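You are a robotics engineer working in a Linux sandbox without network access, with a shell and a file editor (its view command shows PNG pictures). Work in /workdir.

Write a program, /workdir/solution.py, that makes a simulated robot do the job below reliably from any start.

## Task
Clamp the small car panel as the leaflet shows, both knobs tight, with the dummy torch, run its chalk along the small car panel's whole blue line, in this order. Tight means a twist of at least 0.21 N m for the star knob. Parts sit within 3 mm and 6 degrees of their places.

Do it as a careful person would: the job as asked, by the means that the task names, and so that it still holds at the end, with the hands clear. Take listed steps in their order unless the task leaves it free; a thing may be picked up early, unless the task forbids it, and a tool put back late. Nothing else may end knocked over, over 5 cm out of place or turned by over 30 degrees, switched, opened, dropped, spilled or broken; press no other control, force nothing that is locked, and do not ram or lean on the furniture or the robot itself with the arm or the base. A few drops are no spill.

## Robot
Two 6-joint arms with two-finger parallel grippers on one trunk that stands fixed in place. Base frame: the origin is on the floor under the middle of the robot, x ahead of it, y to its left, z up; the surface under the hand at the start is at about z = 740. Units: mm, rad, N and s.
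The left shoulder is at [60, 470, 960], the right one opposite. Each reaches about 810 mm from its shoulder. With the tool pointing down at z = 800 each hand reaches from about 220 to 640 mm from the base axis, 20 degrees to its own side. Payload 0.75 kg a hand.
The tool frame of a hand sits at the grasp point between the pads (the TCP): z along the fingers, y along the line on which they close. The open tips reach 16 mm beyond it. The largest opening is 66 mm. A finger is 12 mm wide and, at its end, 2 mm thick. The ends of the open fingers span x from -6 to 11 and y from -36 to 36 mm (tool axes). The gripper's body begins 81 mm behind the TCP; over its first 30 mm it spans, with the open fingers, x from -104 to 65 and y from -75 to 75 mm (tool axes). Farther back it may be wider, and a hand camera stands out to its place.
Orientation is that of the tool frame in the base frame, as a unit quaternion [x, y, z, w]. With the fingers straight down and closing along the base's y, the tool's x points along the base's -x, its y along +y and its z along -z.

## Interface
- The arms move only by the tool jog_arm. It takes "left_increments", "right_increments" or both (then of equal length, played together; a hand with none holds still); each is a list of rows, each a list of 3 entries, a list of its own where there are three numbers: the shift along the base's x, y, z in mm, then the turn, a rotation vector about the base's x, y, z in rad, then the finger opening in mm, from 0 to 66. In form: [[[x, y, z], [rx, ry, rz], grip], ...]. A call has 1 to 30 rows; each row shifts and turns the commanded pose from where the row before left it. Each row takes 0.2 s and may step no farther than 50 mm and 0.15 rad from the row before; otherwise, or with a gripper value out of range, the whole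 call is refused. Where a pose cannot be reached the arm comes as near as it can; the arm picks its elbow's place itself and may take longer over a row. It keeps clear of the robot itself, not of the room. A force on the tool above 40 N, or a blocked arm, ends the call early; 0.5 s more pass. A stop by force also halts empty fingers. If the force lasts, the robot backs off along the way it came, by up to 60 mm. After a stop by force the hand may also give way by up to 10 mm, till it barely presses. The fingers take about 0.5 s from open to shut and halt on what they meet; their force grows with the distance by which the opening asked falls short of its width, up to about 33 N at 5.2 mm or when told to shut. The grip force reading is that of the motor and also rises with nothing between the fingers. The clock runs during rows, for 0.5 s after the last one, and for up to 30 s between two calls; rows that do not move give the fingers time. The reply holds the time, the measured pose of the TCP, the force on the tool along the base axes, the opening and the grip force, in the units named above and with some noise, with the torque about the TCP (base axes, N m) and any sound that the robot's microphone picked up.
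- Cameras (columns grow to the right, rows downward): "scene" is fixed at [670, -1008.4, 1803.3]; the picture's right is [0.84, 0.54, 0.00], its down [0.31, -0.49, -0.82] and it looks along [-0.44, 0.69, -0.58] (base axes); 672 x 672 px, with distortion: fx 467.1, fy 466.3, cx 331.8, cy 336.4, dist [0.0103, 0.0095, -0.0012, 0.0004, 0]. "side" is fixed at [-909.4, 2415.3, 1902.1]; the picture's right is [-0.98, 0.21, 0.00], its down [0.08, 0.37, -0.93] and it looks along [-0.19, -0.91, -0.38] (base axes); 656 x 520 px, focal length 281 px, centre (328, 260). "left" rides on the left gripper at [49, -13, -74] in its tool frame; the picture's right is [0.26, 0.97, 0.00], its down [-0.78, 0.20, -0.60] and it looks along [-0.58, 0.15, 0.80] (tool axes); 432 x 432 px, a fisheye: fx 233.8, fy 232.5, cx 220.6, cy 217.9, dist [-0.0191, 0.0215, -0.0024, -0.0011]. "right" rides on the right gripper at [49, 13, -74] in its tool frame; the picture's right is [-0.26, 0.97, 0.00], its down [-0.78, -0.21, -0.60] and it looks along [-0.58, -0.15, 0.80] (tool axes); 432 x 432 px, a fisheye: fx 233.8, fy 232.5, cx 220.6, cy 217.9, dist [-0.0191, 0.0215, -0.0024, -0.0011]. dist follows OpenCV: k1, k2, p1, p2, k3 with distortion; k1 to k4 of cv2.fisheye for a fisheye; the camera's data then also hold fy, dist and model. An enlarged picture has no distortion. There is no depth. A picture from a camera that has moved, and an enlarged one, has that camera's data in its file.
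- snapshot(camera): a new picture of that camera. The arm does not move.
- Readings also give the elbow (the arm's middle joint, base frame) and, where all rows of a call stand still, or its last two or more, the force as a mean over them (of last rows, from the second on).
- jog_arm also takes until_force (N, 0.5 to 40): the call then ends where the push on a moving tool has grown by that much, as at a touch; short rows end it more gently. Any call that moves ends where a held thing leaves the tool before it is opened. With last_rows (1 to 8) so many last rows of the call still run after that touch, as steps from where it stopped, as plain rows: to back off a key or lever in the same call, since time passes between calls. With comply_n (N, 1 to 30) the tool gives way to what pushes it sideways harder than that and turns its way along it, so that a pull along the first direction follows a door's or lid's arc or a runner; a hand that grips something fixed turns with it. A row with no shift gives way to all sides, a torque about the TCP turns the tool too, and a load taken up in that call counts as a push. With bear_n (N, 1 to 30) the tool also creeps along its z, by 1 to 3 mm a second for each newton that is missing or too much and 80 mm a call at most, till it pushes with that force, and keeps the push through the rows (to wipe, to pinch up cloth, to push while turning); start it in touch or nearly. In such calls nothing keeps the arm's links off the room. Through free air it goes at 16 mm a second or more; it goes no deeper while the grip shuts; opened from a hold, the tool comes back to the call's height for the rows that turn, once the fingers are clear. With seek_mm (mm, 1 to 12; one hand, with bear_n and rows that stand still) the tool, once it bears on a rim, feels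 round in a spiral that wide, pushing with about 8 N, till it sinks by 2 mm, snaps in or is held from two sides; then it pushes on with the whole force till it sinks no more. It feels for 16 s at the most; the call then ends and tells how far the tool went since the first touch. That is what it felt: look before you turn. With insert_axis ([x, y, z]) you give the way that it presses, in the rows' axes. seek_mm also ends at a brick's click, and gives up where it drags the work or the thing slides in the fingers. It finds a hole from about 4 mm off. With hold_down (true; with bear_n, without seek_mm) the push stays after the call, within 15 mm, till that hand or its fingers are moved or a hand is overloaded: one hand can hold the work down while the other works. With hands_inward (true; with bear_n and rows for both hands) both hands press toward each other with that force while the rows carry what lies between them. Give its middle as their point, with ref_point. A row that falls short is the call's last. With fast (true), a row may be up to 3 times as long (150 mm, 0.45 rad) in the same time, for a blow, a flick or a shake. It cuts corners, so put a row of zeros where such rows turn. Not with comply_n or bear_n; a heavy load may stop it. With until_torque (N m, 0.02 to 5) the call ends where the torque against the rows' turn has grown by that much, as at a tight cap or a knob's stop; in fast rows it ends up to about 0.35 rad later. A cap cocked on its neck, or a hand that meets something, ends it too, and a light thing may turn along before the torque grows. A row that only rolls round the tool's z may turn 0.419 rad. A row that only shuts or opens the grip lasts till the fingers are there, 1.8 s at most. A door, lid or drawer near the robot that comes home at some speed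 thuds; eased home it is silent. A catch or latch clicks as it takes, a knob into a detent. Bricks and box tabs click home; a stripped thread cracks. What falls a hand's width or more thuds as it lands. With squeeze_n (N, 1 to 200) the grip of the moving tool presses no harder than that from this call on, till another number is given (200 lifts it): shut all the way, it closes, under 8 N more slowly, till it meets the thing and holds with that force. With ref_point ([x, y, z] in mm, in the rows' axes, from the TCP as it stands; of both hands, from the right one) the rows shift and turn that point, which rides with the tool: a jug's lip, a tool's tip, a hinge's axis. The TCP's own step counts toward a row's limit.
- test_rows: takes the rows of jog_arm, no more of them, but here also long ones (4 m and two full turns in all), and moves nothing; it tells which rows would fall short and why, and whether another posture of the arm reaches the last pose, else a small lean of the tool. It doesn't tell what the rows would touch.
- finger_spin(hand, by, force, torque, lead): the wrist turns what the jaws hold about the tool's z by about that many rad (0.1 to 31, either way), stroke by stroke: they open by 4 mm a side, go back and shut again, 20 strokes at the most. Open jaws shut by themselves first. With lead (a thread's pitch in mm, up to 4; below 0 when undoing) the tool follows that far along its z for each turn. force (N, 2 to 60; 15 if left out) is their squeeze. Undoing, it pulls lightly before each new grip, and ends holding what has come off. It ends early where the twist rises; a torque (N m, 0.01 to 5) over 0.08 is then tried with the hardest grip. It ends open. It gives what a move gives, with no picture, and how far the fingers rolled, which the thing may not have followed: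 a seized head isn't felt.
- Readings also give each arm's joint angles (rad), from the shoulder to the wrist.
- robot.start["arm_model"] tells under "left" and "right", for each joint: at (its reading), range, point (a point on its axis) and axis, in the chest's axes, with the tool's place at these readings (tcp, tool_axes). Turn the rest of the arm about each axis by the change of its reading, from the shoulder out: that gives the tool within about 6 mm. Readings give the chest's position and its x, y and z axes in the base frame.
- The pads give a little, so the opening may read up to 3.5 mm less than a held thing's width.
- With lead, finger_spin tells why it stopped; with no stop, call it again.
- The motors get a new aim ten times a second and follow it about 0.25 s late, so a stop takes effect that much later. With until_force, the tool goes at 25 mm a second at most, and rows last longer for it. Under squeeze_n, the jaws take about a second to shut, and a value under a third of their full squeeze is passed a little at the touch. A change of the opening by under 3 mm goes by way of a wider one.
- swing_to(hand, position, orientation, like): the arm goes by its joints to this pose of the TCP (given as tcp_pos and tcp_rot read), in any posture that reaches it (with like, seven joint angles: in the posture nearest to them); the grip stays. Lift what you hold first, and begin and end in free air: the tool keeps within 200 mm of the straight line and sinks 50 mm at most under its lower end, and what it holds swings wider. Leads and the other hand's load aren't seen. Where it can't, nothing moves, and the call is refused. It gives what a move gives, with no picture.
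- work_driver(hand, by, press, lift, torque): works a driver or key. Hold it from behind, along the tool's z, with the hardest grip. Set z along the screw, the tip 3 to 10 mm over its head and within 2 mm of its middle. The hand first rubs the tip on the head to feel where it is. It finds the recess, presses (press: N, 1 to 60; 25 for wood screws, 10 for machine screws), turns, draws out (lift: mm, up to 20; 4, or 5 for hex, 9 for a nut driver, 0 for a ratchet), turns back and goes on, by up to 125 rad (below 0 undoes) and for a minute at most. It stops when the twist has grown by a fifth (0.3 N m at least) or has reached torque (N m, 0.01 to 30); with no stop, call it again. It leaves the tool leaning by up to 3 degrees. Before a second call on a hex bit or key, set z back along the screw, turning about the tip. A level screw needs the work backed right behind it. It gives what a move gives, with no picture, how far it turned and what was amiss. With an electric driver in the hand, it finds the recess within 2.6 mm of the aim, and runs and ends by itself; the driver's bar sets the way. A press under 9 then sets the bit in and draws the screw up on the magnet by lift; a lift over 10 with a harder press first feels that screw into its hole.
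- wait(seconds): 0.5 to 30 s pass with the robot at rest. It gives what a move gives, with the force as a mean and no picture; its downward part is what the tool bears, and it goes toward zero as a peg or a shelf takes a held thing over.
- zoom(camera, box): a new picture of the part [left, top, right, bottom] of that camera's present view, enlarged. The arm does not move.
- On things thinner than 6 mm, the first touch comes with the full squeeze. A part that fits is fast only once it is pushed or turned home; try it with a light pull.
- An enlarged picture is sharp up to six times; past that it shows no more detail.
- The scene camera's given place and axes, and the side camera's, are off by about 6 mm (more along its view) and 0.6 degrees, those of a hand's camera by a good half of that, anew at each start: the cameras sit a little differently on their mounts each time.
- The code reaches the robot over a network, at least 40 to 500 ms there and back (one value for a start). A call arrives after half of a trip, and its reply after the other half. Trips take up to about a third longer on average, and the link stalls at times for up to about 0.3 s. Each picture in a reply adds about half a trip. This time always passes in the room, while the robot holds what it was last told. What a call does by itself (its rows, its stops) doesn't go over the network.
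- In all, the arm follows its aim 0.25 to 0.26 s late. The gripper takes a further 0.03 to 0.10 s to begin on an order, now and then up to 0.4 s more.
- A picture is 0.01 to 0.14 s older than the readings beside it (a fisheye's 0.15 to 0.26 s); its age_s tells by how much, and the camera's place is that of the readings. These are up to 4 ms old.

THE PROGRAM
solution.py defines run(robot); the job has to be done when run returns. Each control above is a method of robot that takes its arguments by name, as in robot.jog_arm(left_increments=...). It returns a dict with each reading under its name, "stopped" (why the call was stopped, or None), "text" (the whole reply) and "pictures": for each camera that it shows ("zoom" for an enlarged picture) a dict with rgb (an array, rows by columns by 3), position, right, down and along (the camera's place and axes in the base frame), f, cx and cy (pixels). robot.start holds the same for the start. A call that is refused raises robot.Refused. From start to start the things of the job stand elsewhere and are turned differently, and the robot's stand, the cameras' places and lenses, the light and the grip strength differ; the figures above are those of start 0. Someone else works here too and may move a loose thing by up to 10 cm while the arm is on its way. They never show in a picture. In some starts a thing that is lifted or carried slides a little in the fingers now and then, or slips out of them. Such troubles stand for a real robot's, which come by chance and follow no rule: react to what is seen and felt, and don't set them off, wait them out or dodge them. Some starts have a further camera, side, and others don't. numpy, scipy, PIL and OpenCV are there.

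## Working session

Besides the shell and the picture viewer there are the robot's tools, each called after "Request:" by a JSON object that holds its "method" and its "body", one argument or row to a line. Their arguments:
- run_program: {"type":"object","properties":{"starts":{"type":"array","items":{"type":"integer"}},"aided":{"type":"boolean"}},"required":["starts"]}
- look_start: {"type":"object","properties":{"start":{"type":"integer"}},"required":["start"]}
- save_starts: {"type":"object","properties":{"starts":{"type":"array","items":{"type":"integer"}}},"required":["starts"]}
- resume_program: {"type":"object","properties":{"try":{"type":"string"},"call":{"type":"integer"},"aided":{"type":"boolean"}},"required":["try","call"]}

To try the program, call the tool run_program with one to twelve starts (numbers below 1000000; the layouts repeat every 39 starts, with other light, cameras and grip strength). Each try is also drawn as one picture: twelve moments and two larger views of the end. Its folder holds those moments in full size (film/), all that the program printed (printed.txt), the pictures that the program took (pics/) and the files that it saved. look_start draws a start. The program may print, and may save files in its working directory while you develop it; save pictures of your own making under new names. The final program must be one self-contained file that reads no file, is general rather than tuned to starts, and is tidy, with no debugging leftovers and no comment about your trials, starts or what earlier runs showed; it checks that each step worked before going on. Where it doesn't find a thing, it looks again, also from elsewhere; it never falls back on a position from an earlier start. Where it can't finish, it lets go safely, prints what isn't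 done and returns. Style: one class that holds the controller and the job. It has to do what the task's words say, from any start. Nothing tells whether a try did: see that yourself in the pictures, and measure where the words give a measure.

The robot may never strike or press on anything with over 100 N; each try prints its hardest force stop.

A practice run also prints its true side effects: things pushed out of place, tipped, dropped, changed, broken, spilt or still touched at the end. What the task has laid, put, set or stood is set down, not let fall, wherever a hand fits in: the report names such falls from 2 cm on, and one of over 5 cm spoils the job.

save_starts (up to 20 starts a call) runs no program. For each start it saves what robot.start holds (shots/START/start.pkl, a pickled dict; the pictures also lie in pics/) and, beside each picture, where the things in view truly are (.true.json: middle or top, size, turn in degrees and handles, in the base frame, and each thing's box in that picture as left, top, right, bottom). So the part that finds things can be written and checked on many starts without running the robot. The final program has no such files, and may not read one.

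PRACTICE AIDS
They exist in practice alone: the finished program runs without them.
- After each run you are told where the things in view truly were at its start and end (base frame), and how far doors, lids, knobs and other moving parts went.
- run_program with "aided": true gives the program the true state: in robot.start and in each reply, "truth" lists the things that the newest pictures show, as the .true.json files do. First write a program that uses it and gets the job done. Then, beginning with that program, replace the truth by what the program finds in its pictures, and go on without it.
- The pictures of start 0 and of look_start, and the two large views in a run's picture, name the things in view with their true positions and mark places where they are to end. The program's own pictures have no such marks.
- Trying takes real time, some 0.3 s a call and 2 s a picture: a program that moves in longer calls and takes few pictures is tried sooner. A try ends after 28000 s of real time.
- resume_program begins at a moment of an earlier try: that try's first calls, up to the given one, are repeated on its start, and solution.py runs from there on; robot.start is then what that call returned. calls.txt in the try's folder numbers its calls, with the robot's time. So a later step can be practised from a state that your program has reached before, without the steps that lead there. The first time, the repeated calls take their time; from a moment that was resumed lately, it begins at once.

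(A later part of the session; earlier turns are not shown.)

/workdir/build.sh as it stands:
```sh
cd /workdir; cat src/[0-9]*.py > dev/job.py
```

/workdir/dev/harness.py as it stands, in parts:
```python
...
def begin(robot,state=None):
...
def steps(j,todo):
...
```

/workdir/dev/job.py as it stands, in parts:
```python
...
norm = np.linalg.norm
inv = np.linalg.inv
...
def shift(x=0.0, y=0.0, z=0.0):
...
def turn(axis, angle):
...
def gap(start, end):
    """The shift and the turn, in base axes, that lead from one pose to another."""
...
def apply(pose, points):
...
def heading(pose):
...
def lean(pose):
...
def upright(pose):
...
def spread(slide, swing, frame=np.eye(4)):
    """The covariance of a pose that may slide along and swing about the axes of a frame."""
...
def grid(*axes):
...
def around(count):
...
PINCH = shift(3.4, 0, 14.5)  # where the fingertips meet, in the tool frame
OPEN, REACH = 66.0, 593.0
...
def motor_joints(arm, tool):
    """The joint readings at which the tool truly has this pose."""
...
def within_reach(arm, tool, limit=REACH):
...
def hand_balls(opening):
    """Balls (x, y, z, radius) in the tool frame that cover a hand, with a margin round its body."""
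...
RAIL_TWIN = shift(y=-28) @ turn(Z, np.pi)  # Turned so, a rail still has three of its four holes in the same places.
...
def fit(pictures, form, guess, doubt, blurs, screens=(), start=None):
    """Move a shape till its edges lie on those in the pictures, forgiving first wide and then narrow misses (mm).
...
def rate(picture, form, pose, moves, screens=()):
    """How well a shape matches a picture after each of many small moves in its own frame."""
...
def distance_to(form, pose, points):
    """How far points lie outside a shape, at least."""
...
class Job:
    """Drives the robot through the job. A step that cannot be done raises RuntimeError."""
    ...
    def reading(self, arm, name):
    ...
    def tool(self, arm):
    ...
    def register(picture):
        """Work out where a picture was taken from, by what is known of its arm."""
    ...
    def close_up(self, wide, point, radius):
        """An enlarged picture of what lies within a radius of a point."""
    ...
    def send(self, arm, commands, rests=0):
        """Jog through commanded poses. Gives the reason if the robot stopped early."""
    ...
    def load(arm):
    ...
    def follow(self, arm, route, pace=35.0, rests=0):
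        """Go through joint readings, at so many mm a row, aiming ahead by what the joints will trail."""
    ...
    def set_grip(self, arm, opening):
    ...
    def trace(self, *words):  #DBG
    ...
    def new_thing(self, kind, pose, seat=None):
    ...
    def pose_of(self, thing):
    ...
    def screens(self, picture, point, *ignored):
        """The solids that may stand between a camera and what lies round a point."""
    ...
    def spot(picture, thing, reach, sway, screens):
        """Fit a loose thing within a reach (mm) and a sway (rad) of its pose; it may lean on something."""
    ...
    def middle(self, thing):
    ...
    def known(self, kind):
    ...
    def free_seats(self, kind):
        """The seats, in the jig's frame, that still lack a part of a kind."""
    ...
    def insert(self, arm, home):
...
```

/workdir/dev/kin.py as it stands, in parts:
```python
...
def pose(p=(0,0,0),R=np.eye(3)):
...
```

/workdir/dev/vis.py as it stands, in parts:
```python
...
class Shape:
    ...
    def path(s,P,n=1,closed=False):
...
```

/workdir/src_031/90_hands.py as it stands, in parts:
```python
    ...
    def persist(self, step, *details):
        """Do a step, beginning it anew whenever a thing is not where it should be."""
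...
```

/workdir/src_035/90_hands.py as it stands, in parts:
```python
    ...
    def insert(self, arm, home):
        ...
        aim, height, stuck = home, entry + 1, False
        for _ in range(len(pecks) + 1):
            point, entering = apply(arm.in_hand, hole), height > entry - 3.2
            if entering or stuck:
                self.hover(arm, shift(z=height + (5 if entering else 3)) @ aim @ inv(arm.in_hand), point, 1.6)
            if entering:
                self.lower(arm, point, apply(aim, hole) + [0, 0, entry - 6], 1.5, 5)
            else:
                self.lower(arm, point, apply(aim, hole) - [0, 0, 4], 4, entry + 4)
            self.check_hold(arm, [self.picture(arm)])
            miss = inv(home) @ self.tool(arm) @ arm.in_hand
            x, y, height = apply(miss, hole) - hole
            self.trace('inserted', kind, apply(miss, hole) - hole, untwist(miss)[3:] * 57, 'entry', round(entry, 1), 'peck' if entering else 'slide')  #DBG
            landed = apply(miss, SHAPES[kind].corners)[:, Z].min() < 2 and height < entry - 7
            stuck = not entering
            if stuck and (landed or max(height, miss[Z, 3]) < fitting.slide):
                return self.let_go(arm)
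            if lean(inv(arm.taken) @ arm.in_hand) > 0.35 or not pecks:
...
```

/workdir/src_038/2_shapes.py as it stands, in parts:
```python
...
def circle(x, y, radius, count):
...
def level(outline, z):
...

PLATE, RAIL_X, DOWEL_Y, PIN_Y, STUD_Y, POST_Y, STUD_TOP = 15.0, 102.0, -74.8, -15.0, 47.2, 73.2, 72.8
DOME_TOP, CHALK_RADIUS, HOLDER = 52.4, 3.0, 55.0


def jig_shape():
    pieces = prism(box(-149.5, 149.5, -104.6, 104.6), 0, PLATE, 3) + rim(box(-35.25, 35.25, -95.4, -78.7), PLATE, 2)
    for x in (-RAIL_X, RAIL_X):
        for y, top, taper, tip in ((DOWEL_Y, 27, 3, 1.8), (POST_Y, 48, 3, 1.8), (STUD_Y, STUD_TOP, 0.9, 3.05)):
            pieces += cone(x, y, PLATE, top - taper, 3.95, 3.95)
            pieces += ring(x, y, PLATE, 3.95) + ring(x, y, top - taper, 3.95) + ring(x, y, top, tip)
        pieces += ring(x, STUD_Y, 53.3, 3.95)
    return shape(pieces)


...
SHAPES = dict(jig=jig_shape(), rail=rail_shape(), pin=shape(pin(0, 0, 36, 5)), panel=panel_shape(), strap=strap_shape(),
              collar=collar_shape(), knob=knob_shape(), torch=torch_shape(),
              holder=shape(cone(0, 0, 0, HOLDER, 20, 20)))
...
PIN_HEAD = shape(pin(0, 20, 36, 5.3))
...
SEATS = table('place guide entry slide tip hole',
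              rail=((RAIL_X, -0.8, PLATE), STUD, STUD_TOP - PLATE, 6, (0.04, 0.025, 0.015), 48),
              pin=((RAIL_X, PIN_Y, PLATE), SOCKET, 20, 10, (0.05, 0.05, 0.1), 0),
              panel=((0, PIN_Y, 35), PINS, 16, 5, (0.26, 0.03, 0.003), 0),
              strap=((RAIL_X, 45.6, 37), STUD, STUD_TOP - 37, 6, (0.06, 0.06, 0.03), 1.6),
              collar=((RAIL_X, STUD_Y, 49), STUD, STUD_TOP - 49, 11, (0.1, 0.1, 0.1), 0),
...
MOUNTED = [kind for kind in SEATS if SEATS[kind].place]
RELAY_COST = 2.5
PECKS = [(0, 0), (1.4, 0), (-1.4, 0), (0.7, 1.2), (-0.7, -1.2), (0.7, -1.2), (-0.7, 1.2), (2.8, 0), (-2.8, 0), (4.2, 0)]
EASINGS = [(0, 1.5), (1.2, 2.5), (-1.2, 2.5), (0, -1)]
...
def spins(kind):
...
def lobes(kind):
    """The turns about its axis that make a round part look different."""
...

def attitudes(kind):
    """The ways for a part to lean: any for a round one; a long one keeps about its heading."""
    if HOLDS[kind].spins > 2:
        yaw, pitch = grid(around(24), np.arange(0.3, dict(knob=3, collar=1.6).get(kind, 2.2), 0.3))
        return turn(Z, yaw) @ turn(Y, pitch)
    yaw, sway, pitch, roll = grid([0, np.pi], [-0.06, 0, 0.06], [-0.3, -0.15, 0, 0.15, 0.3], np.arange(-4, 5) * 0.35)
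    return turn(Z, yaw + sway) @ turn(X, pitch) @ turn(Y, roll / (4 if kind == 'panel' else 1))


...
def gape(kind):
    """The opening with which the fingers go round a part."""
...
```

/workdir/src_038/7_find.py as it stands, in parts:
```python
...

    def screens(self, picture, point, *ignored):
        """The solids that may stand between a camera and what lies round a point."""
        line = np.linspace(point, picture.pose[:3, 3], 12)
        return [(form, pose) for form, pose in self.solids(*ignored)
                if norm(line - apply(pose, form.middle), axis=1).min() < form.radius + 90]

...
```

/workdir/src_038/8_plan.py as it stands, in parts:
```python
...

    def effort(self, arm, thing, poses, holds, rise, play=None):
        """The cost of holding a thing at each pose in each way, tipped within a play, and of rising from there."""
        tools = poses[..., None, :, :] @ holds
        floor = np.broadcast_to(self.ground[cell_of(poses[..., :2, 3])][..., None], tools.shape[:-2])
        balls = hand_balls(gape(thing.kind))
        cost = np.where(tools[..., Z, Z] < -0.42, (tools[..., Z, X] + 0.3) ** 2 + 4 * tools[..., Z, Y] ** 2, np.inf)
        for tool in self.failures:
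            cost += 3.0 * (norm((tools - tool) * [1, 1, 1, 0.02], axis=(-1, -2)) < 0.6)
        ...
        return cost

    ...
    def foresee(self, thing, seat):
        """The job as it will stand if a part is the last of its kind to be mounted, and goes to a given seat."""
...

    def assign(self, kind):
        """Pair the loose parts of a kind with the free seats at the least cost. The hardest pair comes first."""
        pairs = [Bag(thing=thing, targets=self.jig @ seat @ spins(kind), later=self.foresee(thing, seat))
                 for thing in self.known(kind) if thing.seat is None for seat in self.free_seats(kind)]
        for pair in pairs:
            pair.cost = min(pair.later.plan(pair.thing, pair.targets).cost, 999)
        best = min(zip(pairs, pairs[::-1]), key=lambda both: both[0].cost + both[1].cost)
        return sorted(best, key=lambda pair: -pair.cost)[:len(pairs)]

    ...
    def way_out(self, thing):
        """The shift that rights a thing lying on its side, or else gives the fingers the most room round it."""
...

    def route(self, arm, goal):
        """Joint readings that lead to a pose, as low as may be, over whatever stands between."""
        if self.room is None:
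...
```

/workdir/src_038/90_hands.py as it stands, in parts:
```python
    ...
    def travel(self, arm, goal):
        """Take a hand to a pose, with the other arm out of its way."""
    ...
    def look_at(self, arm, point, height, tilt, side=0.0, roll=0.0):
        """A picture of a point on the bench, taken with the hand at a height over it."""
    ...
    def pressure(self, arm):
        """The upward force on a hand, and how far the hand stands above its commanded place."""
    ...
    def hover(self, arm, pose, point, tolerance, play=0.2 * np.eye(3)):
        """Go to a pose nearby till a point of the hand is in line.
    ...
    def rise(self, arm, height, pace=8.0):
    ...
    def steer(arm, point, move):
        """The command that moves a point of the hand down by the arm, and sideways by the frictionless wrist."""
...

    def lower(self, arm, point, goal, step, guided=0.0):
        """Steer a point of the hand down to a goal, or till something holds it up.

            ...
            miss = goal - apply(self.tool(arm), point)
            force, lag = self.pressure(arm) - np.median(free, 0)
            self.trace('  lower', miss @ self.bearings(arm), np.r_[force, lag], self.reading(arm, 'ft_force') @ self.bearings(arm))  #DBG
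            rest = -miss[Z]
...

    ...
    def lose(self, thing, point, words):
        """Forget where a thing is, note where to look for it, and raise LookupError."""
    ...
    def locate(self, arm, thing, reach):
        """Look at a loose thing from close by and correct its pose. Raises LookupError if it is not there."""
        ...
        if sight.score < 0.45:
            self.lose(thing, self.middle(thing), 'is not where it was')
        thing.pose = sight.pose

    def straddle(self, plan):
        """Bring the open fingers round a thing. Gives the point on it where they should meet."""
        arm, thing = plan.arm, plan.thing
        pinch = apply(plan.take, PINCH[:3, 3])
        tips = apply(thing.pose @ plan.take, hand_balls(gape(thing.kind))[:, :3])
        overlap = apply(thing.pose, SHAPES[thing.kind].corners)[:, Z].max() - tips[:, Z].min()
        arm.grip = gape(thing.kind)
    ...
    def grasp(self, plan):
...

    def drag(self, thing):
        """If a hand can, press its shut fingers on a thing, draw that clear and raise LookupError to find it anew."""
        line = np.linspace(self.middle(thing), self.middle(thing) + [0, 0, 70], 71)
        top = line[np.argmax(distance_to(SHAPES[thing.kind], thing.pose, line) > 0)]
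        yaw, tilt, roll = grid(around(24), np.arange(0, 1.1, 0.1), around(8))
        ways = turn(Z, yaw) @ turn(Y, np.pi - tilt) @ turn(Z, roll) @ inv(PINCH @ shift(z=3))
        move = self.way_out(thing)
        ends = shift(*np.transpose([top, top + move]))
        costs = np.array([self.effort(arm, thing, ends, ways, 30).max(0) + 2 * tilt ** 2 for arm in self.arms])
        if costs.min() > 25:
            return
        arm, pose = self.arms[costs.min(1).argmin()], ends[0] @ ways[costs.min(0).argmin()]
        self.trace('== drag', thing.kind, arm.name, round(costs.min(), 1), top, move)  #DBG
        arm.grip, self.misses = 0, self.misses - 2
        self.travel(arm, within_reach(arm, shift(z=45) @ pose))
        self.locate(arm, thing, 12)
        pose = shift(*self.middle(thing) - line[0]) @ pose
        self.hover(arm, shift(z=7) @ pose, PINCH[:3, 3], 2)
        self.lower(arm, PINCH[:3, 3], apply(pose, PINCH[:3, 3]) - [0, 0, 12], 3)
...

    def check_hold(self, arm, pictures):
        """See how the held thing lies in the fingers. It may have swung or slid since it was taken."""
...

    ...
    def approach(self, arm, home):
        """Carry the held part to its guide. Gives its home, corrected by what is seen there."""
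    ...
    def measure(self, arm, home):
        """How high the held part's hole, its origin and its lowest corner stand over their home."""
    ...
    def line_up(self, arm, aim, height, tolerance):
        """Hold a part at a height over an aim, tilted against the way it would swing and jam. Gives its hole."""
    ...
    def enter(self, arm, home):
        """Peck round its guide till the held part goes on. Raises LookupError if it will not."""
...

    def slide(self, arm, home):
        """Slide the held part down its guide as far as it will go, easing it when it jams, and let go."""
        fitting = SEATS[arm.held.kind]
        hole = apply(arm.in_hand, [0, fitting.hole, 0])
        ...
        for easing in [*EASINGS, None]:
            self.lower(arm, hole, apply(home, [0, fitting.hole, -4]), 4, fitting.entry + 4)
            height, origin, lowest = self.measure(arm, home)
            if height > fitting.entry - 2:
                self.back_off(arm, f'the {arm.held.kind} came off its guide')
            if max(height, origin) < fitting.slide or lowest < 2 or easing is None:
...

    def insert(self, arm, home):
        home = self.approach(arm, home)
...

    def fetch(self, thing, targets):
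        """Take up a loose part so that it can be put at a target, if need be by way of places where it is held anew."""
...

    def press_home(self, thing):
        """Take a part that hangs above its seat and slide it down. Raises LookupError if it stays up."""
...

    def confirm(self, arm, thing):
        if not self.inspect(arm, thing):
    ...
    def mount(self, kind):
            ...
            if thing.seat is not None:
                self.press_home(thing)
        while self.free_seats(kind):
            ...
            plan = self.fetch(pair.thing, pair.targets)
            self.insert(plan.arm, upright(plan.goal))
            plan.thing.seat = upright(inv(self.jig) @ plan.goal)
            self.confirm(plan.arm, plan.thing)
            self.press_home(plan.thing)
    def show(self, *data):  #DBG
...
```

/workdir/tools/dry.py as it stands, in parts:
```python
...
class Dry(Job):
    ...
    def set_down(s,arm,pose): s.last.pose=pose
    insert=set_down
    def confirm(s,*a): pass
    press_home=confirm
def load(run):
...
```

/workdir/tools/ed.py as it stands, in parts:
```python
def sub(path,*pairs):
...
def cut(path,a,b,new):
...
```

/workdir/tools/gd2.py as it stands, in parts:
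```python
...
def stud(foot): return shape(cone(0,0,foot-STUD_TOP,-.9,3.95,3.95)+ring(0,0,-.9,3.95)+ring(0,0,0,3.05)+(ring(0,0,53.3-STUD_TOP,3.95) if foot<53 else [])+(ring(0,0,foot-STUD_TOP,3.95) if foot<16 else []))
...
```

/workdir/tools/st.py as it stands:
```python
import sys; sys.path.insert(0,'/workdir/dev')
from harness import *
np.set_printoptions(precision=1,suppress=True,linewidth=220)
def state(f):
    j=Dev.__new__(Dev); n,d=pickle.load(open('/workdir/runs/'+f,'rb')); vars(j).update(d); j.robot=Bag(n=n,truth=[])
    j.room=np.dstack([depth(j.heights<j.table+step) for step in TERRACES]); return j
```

Request:
{"method": "resume_program", "body": {
  "try": "039_start22",
  "call": 61,
  "aided": true
}}

```text
start 22: the program ran to its end; ended at 173 s after 27 calls; force stops 0; side effects: none; picture: runs/040_start22/film.png
truly, at the start (base frame, mm): trim jig middle [490.0, -24.0, 777.0], turned -6.0 degrees; jig rail middle [456.0, 370.0, 756.0], turned -104.0 degrees; locating pin middle [379.0, 348.0, 763.0], turned -14.0 degrees; jig rail middle [438.0, 297.0, 756.0], turned -104.0 degrees; locating pin middle [463.0, 204.0, 763.0], turned -14.0 degrees; small car panel middle [583.0, 266.0, 771.0], turned -104.0 degrees; jig strap middle [390.0, -309.0, 751.0], turned 1.0 degrees; jig strap middle [427.0, -195.0, 746.0], turned -51.0 degrees; thrust collar middle [511.0, -396.0, 749.0], turned -65.0 degrees; star knob middle [314.0, -339.0, 751.0], turned 73.0 degrees; star knob middle [663.0, -309.0, 751.0], turned -120.0 degrees; dummy torch middle [554.0, -375.0, 810.0], turned -90.0 degrees; blue clamp tray middle [470.0, -335.0, 772.0], turned -90.0 degrees; blue panel tray middle [486.0, 290.0, 749.0], turned -104.0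 degrees; black hose middle [408.0, -695.0, 744.0]; black plug middle [543.0, -745.0, 749.0], turned -90.0 degrees
truly, at the end (base frame, mm): trim jig middle [490.0, -24.0, 777.0], turned -6.0 degrees; jig rail middle [456.0, 370.0, 756.0], turned -104.0 degrees; jig rail middle [438.0, 297.0, 756.0], turned -104.0 degrees; locating pin middle [463.0, 204.0, 763.0], turned -14.0 degrees; small car panel middle [583.0, 266.0, 771.0], turned -104.0 degrees; jig strap middle [390.0, -309.0, 751.0], turned 1.0 degrees; jig strap middle [427.0, -195.0, 746.0], turned -51.0 degrees; thrust collar middle [511.0, -396.0, 749.0], turned -65.0 degrees; star knob middle [314.0, -339.0, 751.0], turned 73.0 degrees; star knob middle [663.0, -309.0, 751.0], turned -120.0 degrees; dummy torch middle [554.0, -375.0, 810.0], turned -90.0 degrees; blue panel tray middle [486.0, 290.0, 749.0], turned -104.0 degrees; blue clamp tray middle [470.0, -335.0, 772.0], turned -90.0 degrees; black hose middle [408.0, -695.0, 744.0]; black plug middle [543.0, -645.0, 749.0], turned -90.0 degrees; jig leaflet middle [823.0, 37.0, 873.0], turned -94.0 degrees
```

```bash
cd /workdir; grep -v "hover\|lower\|route" runs/040*/log.txt | cut -c1-200
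```

```text
resume: time 134.1 saved 134.1
72 154 push 0 [ 0.8 -1.  -0.6] [-2.3  2.7  1.3] 3.8
73 155 push 1 [ 2.1 -3.3 -1.3] [-2.4  3.3  0.7] 4.1
74 156 push 2 [ 2.9 -3.5 -1.6] [-2.8  5.1  1.5] 6.0
75 157 push 3 [ 3.7 -3.7 -2. ] [-2.6  6.3  2. ] 7.1
76 158 push 4 [ 6.9 -3.9 -1.6] [-2.8  9.7  5.5] 11.5
77 159 push 5 [10.  -4.3 -1.8] [-2.  13.3  7.7] 15.5
78 160 push 6 [11.5 -4.6 -2. ] [-2.4 12.9  7.7] 15.2
79 161 push 7 [14.8 -4.9 -1.7] [-2.  14.4  8.9] 17.0
80 162 push 8 [15.7 -4.9 -1.8] [-2.4 16.9  8.4] 19.0
81 163 push 9 [15.8 -5.  -1.9] [-6.  20.7 14.2] 25.8
82 164 push 10 [15.8 -5.  -1.9] [-8.1 23.2 15.5] 29.1
83 165 push 11 [16.  -5.1 -2. ] [-10.3  25.9  18.2] 33.3
84 166 push 12 [15.9 -5.3 -2. ] [-11.8  29.7  20.4] 37.9
88 172 jig seen 0.72 [-0.3  0.3  0.8 -0.1 -0.   0.1] [([490.0, -24.0, 777.0], -6.0)]
```

```bash
cd /workdir; rm src/91_jig.py; sh build.sh; cat > tmp/w.py <<'EOF'
import sys; sys.path.insert(0,'/workdir/tools')
from st import *
def one(run):
  j=state(run+'/mark_parts.pkl'); out=[]; last=-9
  for f in sorted(glob.glob('/workdir/runs/%s/dbg/*_locate.pkl'%run)):
    d=pickle.load(open(f,'rb'))
    if d['kind']!='rail': continue
    p=d['pictures'][0]; p.image=cv2.GaussianBlur(np.float32(p.rgb),(0,0),0.8); Job.register(p)
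    j.things=d['things']; j.jig=d['jig']
    t=min(j.known('rail'),key=lambda t:norm(t.pose[:3,3]-d['sight'].pose[:3,3]))
    sc=j.screens(p,j.middle(t),t); r=[]
    for m in (np.eye(4),RAIL_TWIN,turn(Z,np.pi),shift(y=28),shift(y=-28)):
        s=j.spot(p,Bag(**{**vars(t),'pose':d['sight'].pose@m}),3,0,sc); r.append('%.2f/%d'%(s.score,s.found))
    out.append('%s %d %s %s'%(run,p.n,'first' if p.n>last+9 else '     ',' '.join(r))); last=p.n
  return out
from multiprocessing import Pool
for o in Pool(2).map(one,['038_start20','038_start21','038_start22','038_start23','036_start48','036_start56','036_start8','035_start3']): print(*o,sep='\n')
EOF
OPENBLAS_NUM_THREADS=1 python3 tmp/w.py
```

```text
038_start20 67 first 0.86/200 0.88/159 0.70/165 0.60/150 0.67/143
038_start20 72       0.84/192 0.88/158 0.65/154 0.56/144 0.62/138
038_start20 87 first 0.63/154 0.81/199 0.56/133 0.57/119 0.68/174
038_start20 92       0.60/155 0.74/184 0.56/135 0.56/121 0.62/170
038_start20 116 first 0.70/177 0.87/182 0.58/149 0.51/150 0.67/158
038_start20 120       0.68/145 0.82/141 0.51/111 0.45/116 0.58/125
038_start20 211 first 0.68/136 0.85/136 0.53/105 0.49/113 0.60/118
038_start20 216       0.67/138 0.81/136 0.48/101 0.42/108 0.55/113
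038_start20 314 first 0.68/131 0.86/133 0.56/102 0.49/108 0.59/113
038_start20 319       0.65/130 0.78/128 0.46/94 0.40/99 0.51/104
038_start20 376 first 0.84/181 0.89/154 0.66/149 0.52/133 0.66/139
038_start20 381       0.86/187 0.88/156 0.64/150 0.52/141 0.60/132
038_start21 67 first 0.84/213 0.67/168 0.68/165 0.65/135 0.61/162
038_start21 72       0.83/217 0.63/166 0.62/157 0.62/130 0.56/157
038_start21 95 first 0.86/179 0.90/159 0.64/138 0.60/145 0.64/134
038_start21 100       0.76/136 0.79/118 0.49/94 0.46/105 0.52/97
038_start21 149 first 0.42/132 0.39/112 0.42/132 0.37/121 0.39/116
038_start21 154       0.82/230 0.71/182 0.70/194 0.53/143 0.61/165
038_start21 159       0.82/251 0.68/189 0.68/201 0.60/149 0.61/175
038_start22 67 first 0.88/217 0.91/183 0.72/182 0.59/176 0.69/162
038_start22 72       0.84/218 0.88/189 0.66/181 0.56/173 0.64/163
038_start22 93 first 0.83/158 0.77/133 0.65/142 0.56/101 0.68/109
038_start22 97       0.76/157 0.56/109 0.50/114 0.49/76 0.48/89
038_start22 147 first 0.88/285 0.85/235 0.76/248 0.63/191 0.73/202
038_start22 151       0.84/280 0.83/220 0.71/241 0.59/197 0.69/197
038_start23 67 first 0.87/158 0.89/132 0.66/123 0.59/124 0.61/110
038_start23 72       0.80/149 0.82/127 0.53/106 0.52/121 0.53/101
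038_start23 113 first 0.85/195 0.88/157 0.70/163 0.60/150 0.66/141
038_start23 118       0.83/187 0.88/160 0.63/150 0.57/144 0.62/133
036_start48 66 first 0.87/224 0.91/187 0.73/194 0.62/176 0.71/171
036_start48 71       0.86/189 0.88/155 0.65/149 0.56/141 0.62/133
036_start48 116 first 0.88/246 0.88/167 0.73/183 0.59/146 0.69/151
036_start48 121       0.83/199 0.88/164 0.67/167 0.56/147 0.64/144
036_start48 145 first 0.88/161 0.89/129 0.73/125 0.63/127 0.61/110
036_start48 149       0.83/153 0.85/130 0.59/113 0.56/120 0.57/107
036_start56 66 first 0.90/257 0.67/196 0.73/202 0.72/170 0.60/184
036_start56 71       0.86/218 0.62/162 0.65/158 0.64/131 0.52/149
036_start56 120 first 0.87/200 0.89/161 0.72/169 0.61/152 0.67/144
036_start56 125       0.85/200 0.89/165 0.67/164 0.58/146 0.64/140
036_start56 147 first 0.77/168 0.63/102 0.65/125 0.41/97 0.53/101
036_start56 151       0.77/150 0.63/86 0.65/111 0.31/78 0.48/76
036_start56 190 first 0.47/99 0.51/88 0.46/84 0.34/86 0.44/83
036_start56 194       0.40/85 0.47/71 0.42/78 0.30/79 0.39/70
036_start56 199       0.82/189 0.62/106 0.72/143 0.47/126 0.49/90
036_start56 204       0.77/164 0.67/98 0.63/115 0.35/91 0.50/86
036_start56 250 first 0.79/196 0.61/98 0.70/150 0.44/128 0.45/94
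036_start56 254       0.78/179 0.50/75 0.65/126 0.37/103 0.40/72
036_start8 66 first 0.80/229 0.71/199 0.67/193 0.53/148 0.60/169
036_start8 71       0.82/251 0.82/201 0.67/203 0.51/151 0.66/171
036_start8 122 first 0.87/185 0.89/150 0.67/145 0.57/140 0.65/134
036_start8 126       0.85/187 0.88/152 0.64/141 0.57/145 0.60/130
036_start8 150 first 0.74/207 0.53/113 0.58/144 0.46/111 0.41/89
036_start8 154       0.68/159 0.67/102 0.53/117 0.40/106 0.45/77
035_start3 66 first 0.82/181 0.90/155 0.67/154 0.52/133 0.66/137
035_start3 71       0.86/228 0.89/193 0.69/193 0.62/184 0.65/166
035_start3 116 first 0.84/239 0.72/193 0.70/199 0.58/158 0.59/166
035_start3 121       0.84/254 0.82/202 0.68/208 0.55/161 0.67/171
035_start3 146 first 0.83/152 0.88/131 0.61/114 0.58/127 0.58/108
035_start3 150       0.81/149 0.86/128 0.54/106 0.52/117 0.57/108
```

```bash
cd /workdir && cat > tmp/e.py <<'EOF'
import sys; sys.path.insert(0,'/workdir/tools')
from ed import *
sub('src/2_shapes.py',
"""PLATE, RAIL_X, DOWEL_Y, PIN_Y, STUD_Y, POST_Y, STUD_TOP = 15.0, 102.0, -74.8, -15.0, 47.2, 73.2, 72.8
DOME_TOP, CHALK_RADIUS, HOLDER = 52.4, 3.0, 55.0
""",
"""RAIL_X, DOWEL_Y, PIN_Y, STUD_Y, POST_Y = 102.0, -74.8, -15.0, 47.2, 73.2
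PLATE, POST_TOP, STUD_TOP, DOME_TOP, CHALK_RADIUS, HOLDER = 15.0, 48.0, 72.8, 52.4, 3.0, 55.0
""",
"(POST_Y, 48, 3, 1.8)","(POST_Y, POST_TOP, 3, 1.8)",
"""RELAY_COST = 2.5
""",
"""IN_LINE = dict(rail=0.02, strap=0.07)  # how far askew on its stud a part still finds its other pegs
RELAY_COST = 2.5
""",
"""def attitudes(kind):
""",
"""def perch(kind):
    \"\"\"How high over its seat a part rests on the post while it is swung aside about its stud.\"\"\"
    return POST_TOP - SEATS[kind].place[Z]


def hanging(kind, height, swing, droop=0.0):
    \"\"\"The pose, from its seat, of a part that is partway down its stud.\"\"\"
    return shift(0, SEATS[kind].hole, height) @ turn(Z, swing) @ turn(X, droop) @ shift(y=-SEATS[kind].hole)


def hangs(kind):
    \"\"\"The ways for a part to sit in its seat or to hang over it.\"\"\"
    if kind not in IN_LINE:
        return lobes(kind)
    fitting = SEATS[kind]
    heights, swings = grid(np.arange(0, fitting.entry - 6, 2.0), np.linspace(-0.5, 0.5, 51))
    droops = np.minimum(heights / 137, fitting.hole / 30 / np.minimum(fitting.entry - heights, 20))
    return hanging(kind, heights, swings, droops)[(np.abs(swings) < 0.05) | (np.abs(heights - perch(kind)) < 6)]


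def attitudes(kind):
""")
sub('src/8_plan.py',
"""    def effort(self, arm, thing, poses, holds, rise, play=None):
""","""    def effort(self, arm, thing, poses, holds, rise, play=None, shut=False):
""",
"""        balls = hand_balls(gape(thing.kind))
""","""        balls = hand_balls(0 if shut else gape(thing.kind))
""",
"""        pairs = [Bag(thing=thing, targets=self.jig @ seat @ spins(kind), later=self.foresee(thing, seat))
                 for thing in self.known(kind) if thing.seat is None for seat in self.free_seats(kind)]
        for pair in pairs:
            pair.cost = min(pair.later.plan(pair.thing, pair.targets).cost, 999)
""",
"""        pairs = [self.pairing(thing, seat)
                 for thing in self.known(kind) if thing.seat is None for seat in self.free_seats(kind)]
""",
"""    def assign(self, kind):
""",
"""    def pairing(self, thing, seat):
        \"\"\"The targets and the cost for a part bound for a seat. If that is far, it may go on swung aside.\"\"\"
        kind, later = thing.kind, self.foresee(thing, seat)
        pair = Bag(thing=thing, seat=seat, later=later, targets=self.jig @ seat @ spins(kind), perch=0)
        pair.cost = min(later.plan(thing, pair.targets).cost, 999)
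        for swing, bother in ((0.25, 6), (0.42, 8)) if kind in IN_LINE else ():
            targets = self.jig @ seat @ hanging(kind, perch(kind), [-swing, swing])
            cost = bother + later.plan(thing, targets).cost if bother < pair.cost else np.inf
            if cost < pair.cost:
                pair.cost, pair.targets, pair.perch = cost, targets, perch(kind)
        return pair

    def assign(self, kind):
""",
"""    def route(self, arm, goal):
""",
"""    def plan_poke(self, thing, start, end):
        \"\"\"The arm and the pose with which shut fingertips go best from a point by a thing to another.\"\"\"
        yaw, tilt, roll = grid(around(24), np.arange(0, 1.1, 0.1), around(8))
        ways = turn(Z, yaw) @ turn(Y, np.pi - tilt) @ turn(Z, roll) @ inv(PINCH)
        costs = np.array([np.maximum(self.effort(arm, None, shift(*start), ways, 30, shut=True),
                                     self.effort(arm, thing, shift(*end), ways, 30, shut=True))
                          for arm in self.arms]) + 2 * tilt ** 2
        side, way = np.unravel_index(costs.argmin(), costs.shape)
        return Bag(cost=costs.min(), arm=self.arms[side], pose=shift(*start) @ ways[way], move=end - start)

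    def route(self, arm, goal):
""")
sub('src/90_hands.py',
"""    def lower(self, arm, point, goal, step, guided=0.0):
""","""    def lower(self, arm, point, goal, step, guided=0.0, firmness=1.0):
""",
"""            force, lag = self.pressure(arm) - np.median(free, 0)
""","""            force, lag = (self.pressure(arm) - np.median(free, 0)) / firmness
""",
"""            self.lose(thing, self.middle(thing), 'is not where it was')
        thing.pose = sight.pose
""",
"""            self.lose(thing, self.middle(thing), 'is not where it was')
        thing.pose = sight.pose
        for swap in (RAIL_TWIN, turn(Z, np.pi)) if thing.kind == 'rail' and thing.seat is None else ():
            twin = self.new_thing('rail', sight.pose @ swap)
            rival = self.spot(picture, twin, 3, 0, screens)
            if rival.score > 0.6 and rival.found * rival.score > 1.1 * sight.found * sight.score:
                thing.pose, thing.stance = rival.pose, twin.stance
                raise LookupError('the rail lies the other way round')
""",
"""    def slide(self, arm, home):
        \"\"\"Slide the held part down its guide as far as it will go, easing it when it jams, and let go.\"\"\"
""",
"""    def slide(self, arm, home, entry):
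        \"\"\"Slide the held part down a guide so high as far as it will go, easing it when it jams, and let go.\"\"\"
""",
"""4, fitting.entry + 4)
""","""4, entry + 4)
""",
"""            if height > fitting.entry - 2:
""","""            if height > entry - 2:
""",
"""            self.insert(plan.arm, upright(plan.goal))
            plan.thing.seat = upright(inv(self.jig) @ plan.goal)
""",
"""            self.insert(plan.arm, upright(plan.goal), pair.perch)
            plan.thing.seat = pair.seat if pair.perch else upright(inv(self.jig) @ plan.goal)
""")
cut('src/90_hands.py',"        line = np.linspace(self.middle(thing), self.middle(thing) + [0, 0, 70], 71)","    def check_hold",
"""        line = np.linspace(self.middle(thing), self.middle(thing) + [0, 0, 70], 71)
        top = line[np.argmax(distance_to(SHAPES[thing.kind], thing.pose, line) > 4)]
        poke = self.plan_poke(thing, top, top + self.way_out(thing))
        if poke.cost > 25:
            return
        arm, self.misses = poke.arm, self.misses - 2
        self.trace('== drag', thing.kind, arm.name, round(poke.cost, 1), top, poke.move)  #DBG
        top = self.point_at(thing, poke, lambda: self.locate(arm, thing, 12))
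        self.lower(arm, PINCH[:3, 3], top - [0, 0, 14], 3)
        end = within_reach(arm, shift(*arm.bias + 1.2 * poke.move - [0, 0, 4]) @ self.tool(arm))
        self.follow(arm, [motor_joints(arm, end)], 4, rests=2)
        self.trace('dragged', gap(poke.pose, self.tool(arm))[:3], self.reading(arm, 'ft_force'))  #DBG
        self.rise(arm, 40)
        self.lose(thing, self.middle(thing) + poke.move, 'had to be drawn clear')

""")
sub('src/90_hands.py',
"""    def drag(self, thing):
""",
"""    def point_at(self, thing, poke, look):
        \"\"\"Hold the shut fingertips over the start of a poke at a thing. Gives that point, corrected by a look.\"\"\"
        if np.isinf(poke.cost):
            raise RuntimeError(f'no finger can get at the {thing.kind}')
        poke.arm.grip, point = 0, apply(inv(thing.pose) @ poke.pose, PINCH[:3, 3])
        self.travel(poke.arm, within_reach(poke.arm, shift(z=45) @ poke.pose))
        look()
        point = apply(thing.pose, point)
        above = shift(*point - apply(poke.pose, PINCH[:3, 3]) + [0, 0, 12]) @ poke.pose
        self.hover(poke.arm, above, PINCH[:3, 3], 1.5)
        return point

    def drag(self, thing):
""")
cut('src/90_hands.py',"    def insert(self, arm, home):","    def fetch(",
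'''    def insert(self, arm, goal, height=0.0):
        """Put the held part on its guide and bring it down to a goal, which lies at a height over its home."""
        home = self.approach(arm, shift(z=-height) @ goal)
        self.enter(arm, home)
        self.slide(arm, shift(z=height) @ home, SEATS[arm.held.kind].entry - height)

    def seen_seated(self, picture, thing):
        """Whether a picture shows a part in its seat or hanging on its stud. If so, its pose is corrected."""
        form, seat = PIN_HEAD if thing.kind == 'pin' else SHAPES[thing.kind], self.pose_of(thing)
        screens = self.screens(picture, self.middle(thing), thing)
        if form.radius < 30:
            picture = self.close_up(picture, apply(seat, form.middle), 30)
        moves = hangs(thing.kind)
        moves = shift(*grid(*[np.linspace(-5, 5, 11 if len(moves) > 6 else 21)] * 2))[:, None] @ moves
        moves = moves.reshape(-1, 4, 4)
        rates = [rate(picture, form, seat, some, screens) for some in np.array_split(moves, len(moves) // 9000 + 1)]
        guess = seat @ moves[np.concatenate(rates).argmax()]
        sight = fit([picture], form, guess, spread([1.5, 1.5, 0.5], 0.02), (1.5, 1, 0.5, 0.3), screens)
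        self.show('part', [picture], form, sight, screens)  #DBG
        self.trace('inspect', thing.kind, round(sight.score, 2), gap(seat, sight.pose) * [1, 1, 1, 57, 57, 57])  #DBG
        hole = shift(y=SEATS[thing.kind].hole)
        if sight.score < 0.48 or lean(inv(guess) @ sight.pose) > 0.06 + 0.1 * (abs(heading(inv(seat) @ guess)) > 0.1):
            return False
        if norm(gap(seat @ hole, sight.pose @ hole)[:2]) > 6.5:
            return False
        thing.pose = sight.pose
        return True

    def inspect(self, arm, thing):
        """Whether a part is seen in its seat or hanging on its stud, from here or from elsewhere."""
        place = self.pose_of(thing)[:3, 3]
        return self.seen_seated(self.picture(arm), thing) or any(
            self.seen_seated(self.look_at(arm, place, 130, 0.2, roll=roll), thing) for roll in (1.2, -1.2))

''')
cut('src/90_hands.py',"    def press_home(self, thing):","    def confirm(",
'''    def askew(self, thing):
        return heading(inv(self.pose_of(thing)) @ thing.pose)

    def swing_in(self, thing):
        """Push a part that lies askew on its stud sideways, step by step, till it is seen to be in line."""
        form, hole, sense = SHAPES[thing.kind], SEATS[thing.kind].hole, np.sign(self.askew(thing))
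        (half, _, top), pokes = form.corners.max(0), []
        for y in (0.8 * form.corners[:, Y].min(), hole + 33):
            side = -sense * np.sign(y - hole)
            start = apply(thing.pose, [side * (half + 11), y, top - 6])
            end = apply(thing.pose @ hanging(thing.kind, 0, -self.askew(thing)), [side * half, y, top - 6])
            pokes.append((self.plan_poke(thing, start, end), abs(y - hole)))
        poke, lever = min(pokes, key=lambda option: option[0].cost - option[1] / 100)
        arm = poke.arm
        self.trace('== swing in', thing.kind, arm.name, round(poke.cost, 1), lever, poke.move, poke.pose[:3, 2] * 10)  #DBG
        start = self.point_at(thing, poke, lambda: self.seen_seated(self.picture(arm), thing))
        self.lower(arm, PINCH[:3, 3], start, 3)
        way, gone = poke.move / norm(poke.move), 0
        while gone < norm(poke.move) + 8 and sense * self.askew(thing) > IN_LINE[thing.kind] / 3:
            gone += np.clip(0.6 * lever * sense * self.askew(thing), 0.7, 4)
            miss = start + gone * way - apply(self.tool(arm), PINCH[:3, 3])
            self.trace('  push', round(gone, 1), miss, self.reading(arm, 'ft_force'))  #DBG
            if norm(miss[:2]) > 9 or self.send(arm, [self.steer(arm, PINCH[:3, 3], miss)]):
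                break
            self.seen_seated(self.picture(arm), thing)
        self.send(arm, [self.steer(arm, PINCH[:3, 3], -8 * way)])
        return arm

    def press_down(self, thing):
        """Press a fingertip on a part beside its stud, where that keeps it from jamming, till it stops sinking."""
        top = SHAPES[thing.kind].corners[:, Z].max()
        points = level(circle(0, SEATS[thing.kind].hole, 11, 8)[1:4], top + 4)
        poke = min((self.plan_poke(thing, apply(thing.pose, point), apply(self.pose_of(thing), point))
                    for point in points), key=lambda option: option.cost)
        self.trace('== press down', thing.kind, poke.arm.name, round(poke.cost, 1), apply(inv(thing.pose) @ poke.pose, PINCH[:3, 3]), poke.move, poke.pose[:3, 2] * 10)  #DBG
        start = self.point_at(thing, poke, lambda: self.seen_seated(self.picture(poke.arm), thing))
        self.lower(poke.arm, PINCH[:3, 3], start + [0, 0, poke.move[Z] - 5], 3, firmness=2.5)
        return poke.arm

    def reseat(self, thing):
        """Take a part that hangs over its seat, and slide it down."""
        plan = self.plan(thing, self.pose_of(thing)[None])
        self.grasp(plan)
        home = upright(thing.pose)
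        home[Z, 3] = self.pose_of(thing)[Z, 3]
        self.line_up(plan.arm, home, self.measure(plan.arm, home)[0] + 3, np.inf)
        self.slide(plan.arm, home, SEATS[thing.kind].entry)
        return plan.arm

    def bring_home(self, thing):
        """Get a part that hangs over its seat all the way down. Raises LookupError if it stays up."""
        for _ in range(6):
            if apply(thing.pose - self.pose_of(thing), SHAPES[thing.kind].corners)[:, Z].max() < 7:
                return
            if thing.kind in IN_LINE:
                arm = self.swing_in(thing) if abs(self.askew(thing)) > IN_LINE[thing.kind] else self.press_down(thing)
                self.rise(arm, 45)
                self.set_grip(arm, OPEN)
            else:
                arm = self.reseat(thing)
            self.confirm(arm, thing)
        raise LookupError(f'the {thing.kind} hangs over its seat')

''')
s=open('/workdir/src/90_hands.py').read().replace('self.press_home(','self.bring_home('); open('/workdir/src/90_hands.py','w').write(s)
EOF
python3 tmp/e.py && sh release.sh; grep -n "pose_of" src/*.py | cut -c1-170
```

```text
2157 dev/release.py
src/7_find.py:6:        return [(SHAPES['jig'], self.jig)] + [(SHAPES[thing.kind], self.pose_of(thing)) for thing in self.things
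src/7_find.py:13:    def pose_of(self, thing):
src/7_find.py:93:            area = self.footprints([(SHAPES[thing.kind], self.pose_of(thing))], 2)
src/7_find.py:95:                ground = np.maximum(ground, area * (self.pose_of(thing)[Z, 3] + FLAT_TOPS[thing.kind]))
src/7_find.py:135:                   and distance_to(SHAPES[other.kind], self.pose_of(other), [middle])[0] > 0 for other in others)
src/7_find.py:145:        return apply(self.pose_of(thing), SHAPES[thing.kind].middle)
src/90_hands.py:435:        form, seat = PIN_HEAD if thing.kind == 'pin' else SHAPES[thing.kind], self.pose_of(thing)
src/90_hands.py:457:        place = self.pose_of(thing)[:3, 3]
src/90_hands.py:492:        return heading(inv(self.pose_of(thing)) @ thing.pose)
src/90_hands.py:523:        poke = min((self.plan_poke(thing, apply(thing.pose, point), apply(self.pose_of(thing), point))
src/90_hands.py:532:        plan = self.plan(thing, self.pose_of(thing)[None])
src/90_hands.py:535:        home[Z, 3] = self.pose_of(thing)[Z, 3]
src/90_hands.py:543:            if apply(thing.pose - self.pose_of(thing), SHAPES[thing.kind].corners)[:, Z].max() < 7:
src/92_knob.py:61:            knob.pose[Z, 3] = self.pose_of(knob)[Z, 3]
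```

```bash
cd /workdir && cat > tmp/e.py <<'EOF'
import sys; sys.path.insert(0,'/workdir/tools')
from ed import *
sub('src/7_find.py',
"""        return [(SHAPES['jig'], self.jig)] + [(SHAPES[thing.kind], self.pose_of(thing)) for thing in self.things
                                              if not any(thing is other for other in skip)]
""",
"""        return [(SHAPES['jig'], self.jig)] + [(SHAPES[one.kind], one.pose if self.is_up(one) else self.pose_of(one))
                                              for one in self.things if not any(one is other for other in skip)]
""",
"""    def screens(self, picture""",
"""    def is_up(self, thing):
        \"\"\"Whether a part was last seen hanging over its seat.\"\"\"
        return apply(thing.pose - self.pose_of(thing), SHAPES[thing.kind].corners)[:, Z].max() > 7

    def screens(self, picture""")
sub('src/90_hands.py',
"""            if apply(thing.pose - self.pose_of(thing), SHAPES[thing.kind].corners)[:, Z].max() < 7:
""","""            if not self.is_up(thing):
""",
"""                self.rise(arm, 45)
                self.set_grip(arm, OPEN)
""","""                self.rise(arm, 55)
""",
"for swing, bother in ((0.25, 6), (0.42, 8)) if" if 0 else "    def askew(self, thing):\n","    def askew(self, thing):\n")
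sub('src/8_plan.py',"((0.25, 6), (0.42, 8))","SWINGS")
sub('src/2_shapes.py',"RELAY_COST = 2.5\n","SWINGS = [(0.25, 6), (0.42, 8)]  # how far such a part may go on swung aside, and at what cost\nRELAY_COST = 2.5\n")
sub('tools/dry.py',"press_home=confirm","bring_home=confirm","    insert=set_down\n","    def insert(s,arm,pose,h=0): s.last.pose=shift(z=-h)@pose; s.out+=['[SWUNG %s %.2f]'%(s.last.kind,heading(inv(s.jig)@pose))]*bool(h)\n")
EOF
python3 tmp/e.py && sh release.sh; cat > dev/swing.py <<'EOF'
import sys; sys.path.insert(0,'/workdir/dev')
from harness import *
job.SWINGS[:]=[(0.42,-20)]
def run(robot):
    j=begin(robot)
    steps(j,[('parts',j.survey),('rail',lambda:j.persist(j.mount,'rail')),('strap',lambda:j.persist(j.mount,'strap')),('clear',j.withdraw)])
EOF
cp dev/swing.py solution.py; cat > tmp/w.py <<'EOF'
import sys; sys.path.insert(0,'/workdir/tools')
from why import *
j=state('038_start22/mark_clear.pkl')
t0=time.time(); P=j.assign('strap'); print([(p.cost,p.perch) for p in P],time.time()-t0)
p=P[0]; t=p.thing
class Stop(Exception): pass
def pa(*a): raise Stop
j.point_at=pa
for sw in (-.42,-.25,.25,.42,0):
    t.seat=p.seat; t.pose=j.jig@p.seat@hanging('strap',11,sw); t0=time.time()
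    try: j.bring_home(t)
    except Stop: print(sw,time.time()-t0)
print(len(hangs('rail')),len(hangs('strap')))
EOF
OPENBLAS_NUM_THREADS=1 python3 tmp/w.py
```

```text
2161 dev/release.py
[(np.float64(9.071293117389907), 11.0), (np.float64(0.24565681833370165), 0)] 8.751355409622192
361 563 == swing in strap left 1.7 34.800000000000004 [ 21.9 -14.6   0. ] [ 3.6 -6.2 -7. ]
-0.42 0.21930384635925293
361 563 == swing in strap left 1.7 34.800000000000004 [18.1 -8.6  0. ] [ 3.6 -6.2 -7. ]
-0.25 0.20601105690002441
361 563 == swing in strap left 0.9 33.0 [19.   4.9  0. ] [ 4.  -4.  -8.3]
0.25 0.2043142318725586
361 563 == swing in strap left 0.9 33.0 [23.5 10.   0. ] [ 4.  -4.  -8.3]
0.42 0.2048344612121582
361 563 == press down strap left 3.5 [-7.8  9.4 16. ] [  0.   0. -11.] [ 4.  -4.  -8.3]
0 0.29906654357910156
406 351
```

Request:
{"method": "run_program", "body": {
  "starts": [22],
  "aided": true
}}

```text
start 22: the program ran to its end; ended at 1955 s after 1398 calls; force stops 0; side effects: none; picture: runs/041_start22/film.png
truly, at the start (base frame, mm): trim jig middle [490.0, -24.0, 777.0], turned -6.0 degrees; jig rail middle [456.0, 370.0, 756.0], turned -104.0 degrees; locating pin middle [379.0, 348.0, 763.0], turned -14.0 degrees; jig rail middle [438.0, 297.0, 756.0], turned -104.0 degrees; locating pin middle [463.0, 204.0, 763.0], turned -14.0 degrees; small car panel middle [583.0, 266.0, 771.0], turned -104.0 degrees; jig strap middle [390.0, -309.0, 751.0], turned 1.0 degrees; jig strap middle [427.0, -195.0, 746.0], turned -51.0 degrees; thrust collar middle [511.0, -396.0, 749.0], turned -65.0 degrees; star knob middle [314.0, -339.0, 751.0], turned 73.0 degrees; star knob middle [663.0, -309.0, 751.0], turned -120.0 degrees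; dummy torch middle [554.0, -375.0, 810.0], turned -90.0 degrees; blue clamp tray middle [470.0, -335.0, 772.0], turned -90.0 degrees; blue panel tray middle [486.0, 290.0, 749.0], turned -104.0 degrees; black hose middle [408.0, -695.0, 744.0]; black plug middle [543.0, -745.0, 749.0], turned -90.0 degrees
truly, at the end (base frame, mm): trim jig middle [490.0, -24.0, 777.0], turned -6.0 degrees; jig rail middle [389.0, -14.0, 791.0], turned -6.0 degrees; jig rail middle [591.0, -35.0, 766.0], turned -6.0 degrees; locating pin middle [463.0, 204.0, 763.0], turned -14.0 degrees; small car panel middle [583.0, 266.0, 771.0], turned -104.0 degrees; jig strap middle [390.0, -309.0, 751.0], turned 1.0 degrees; jig strap middle [427.0, -195.0, 746.0], turned -51.0 degrees; thrust collar middle [600.0, -198.0, 744.0], turned 34.0 degrees; star knob middle [314.0, -339.0, 751.0], turned 73.0 degrees; star knob middle [663.0, -309.0, 751.0], turned -120.0 degrees; dummy torch middle [554.0, -375.0, 810.0], turned -90.0 degrees; blue panel tray middle [486.0, 290.0, 749.0], turned -104.0 degrees; blue clamp tray middle [470.0, -335.0, 772.0], turned -90.0 degrees; black hose middle [408.0, -695.0, 744.0]; jig leaflet middle [823.0, 37.0, 873.0], turned -94.0 degrees
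RuntimeError: a step went wrong again and again
```

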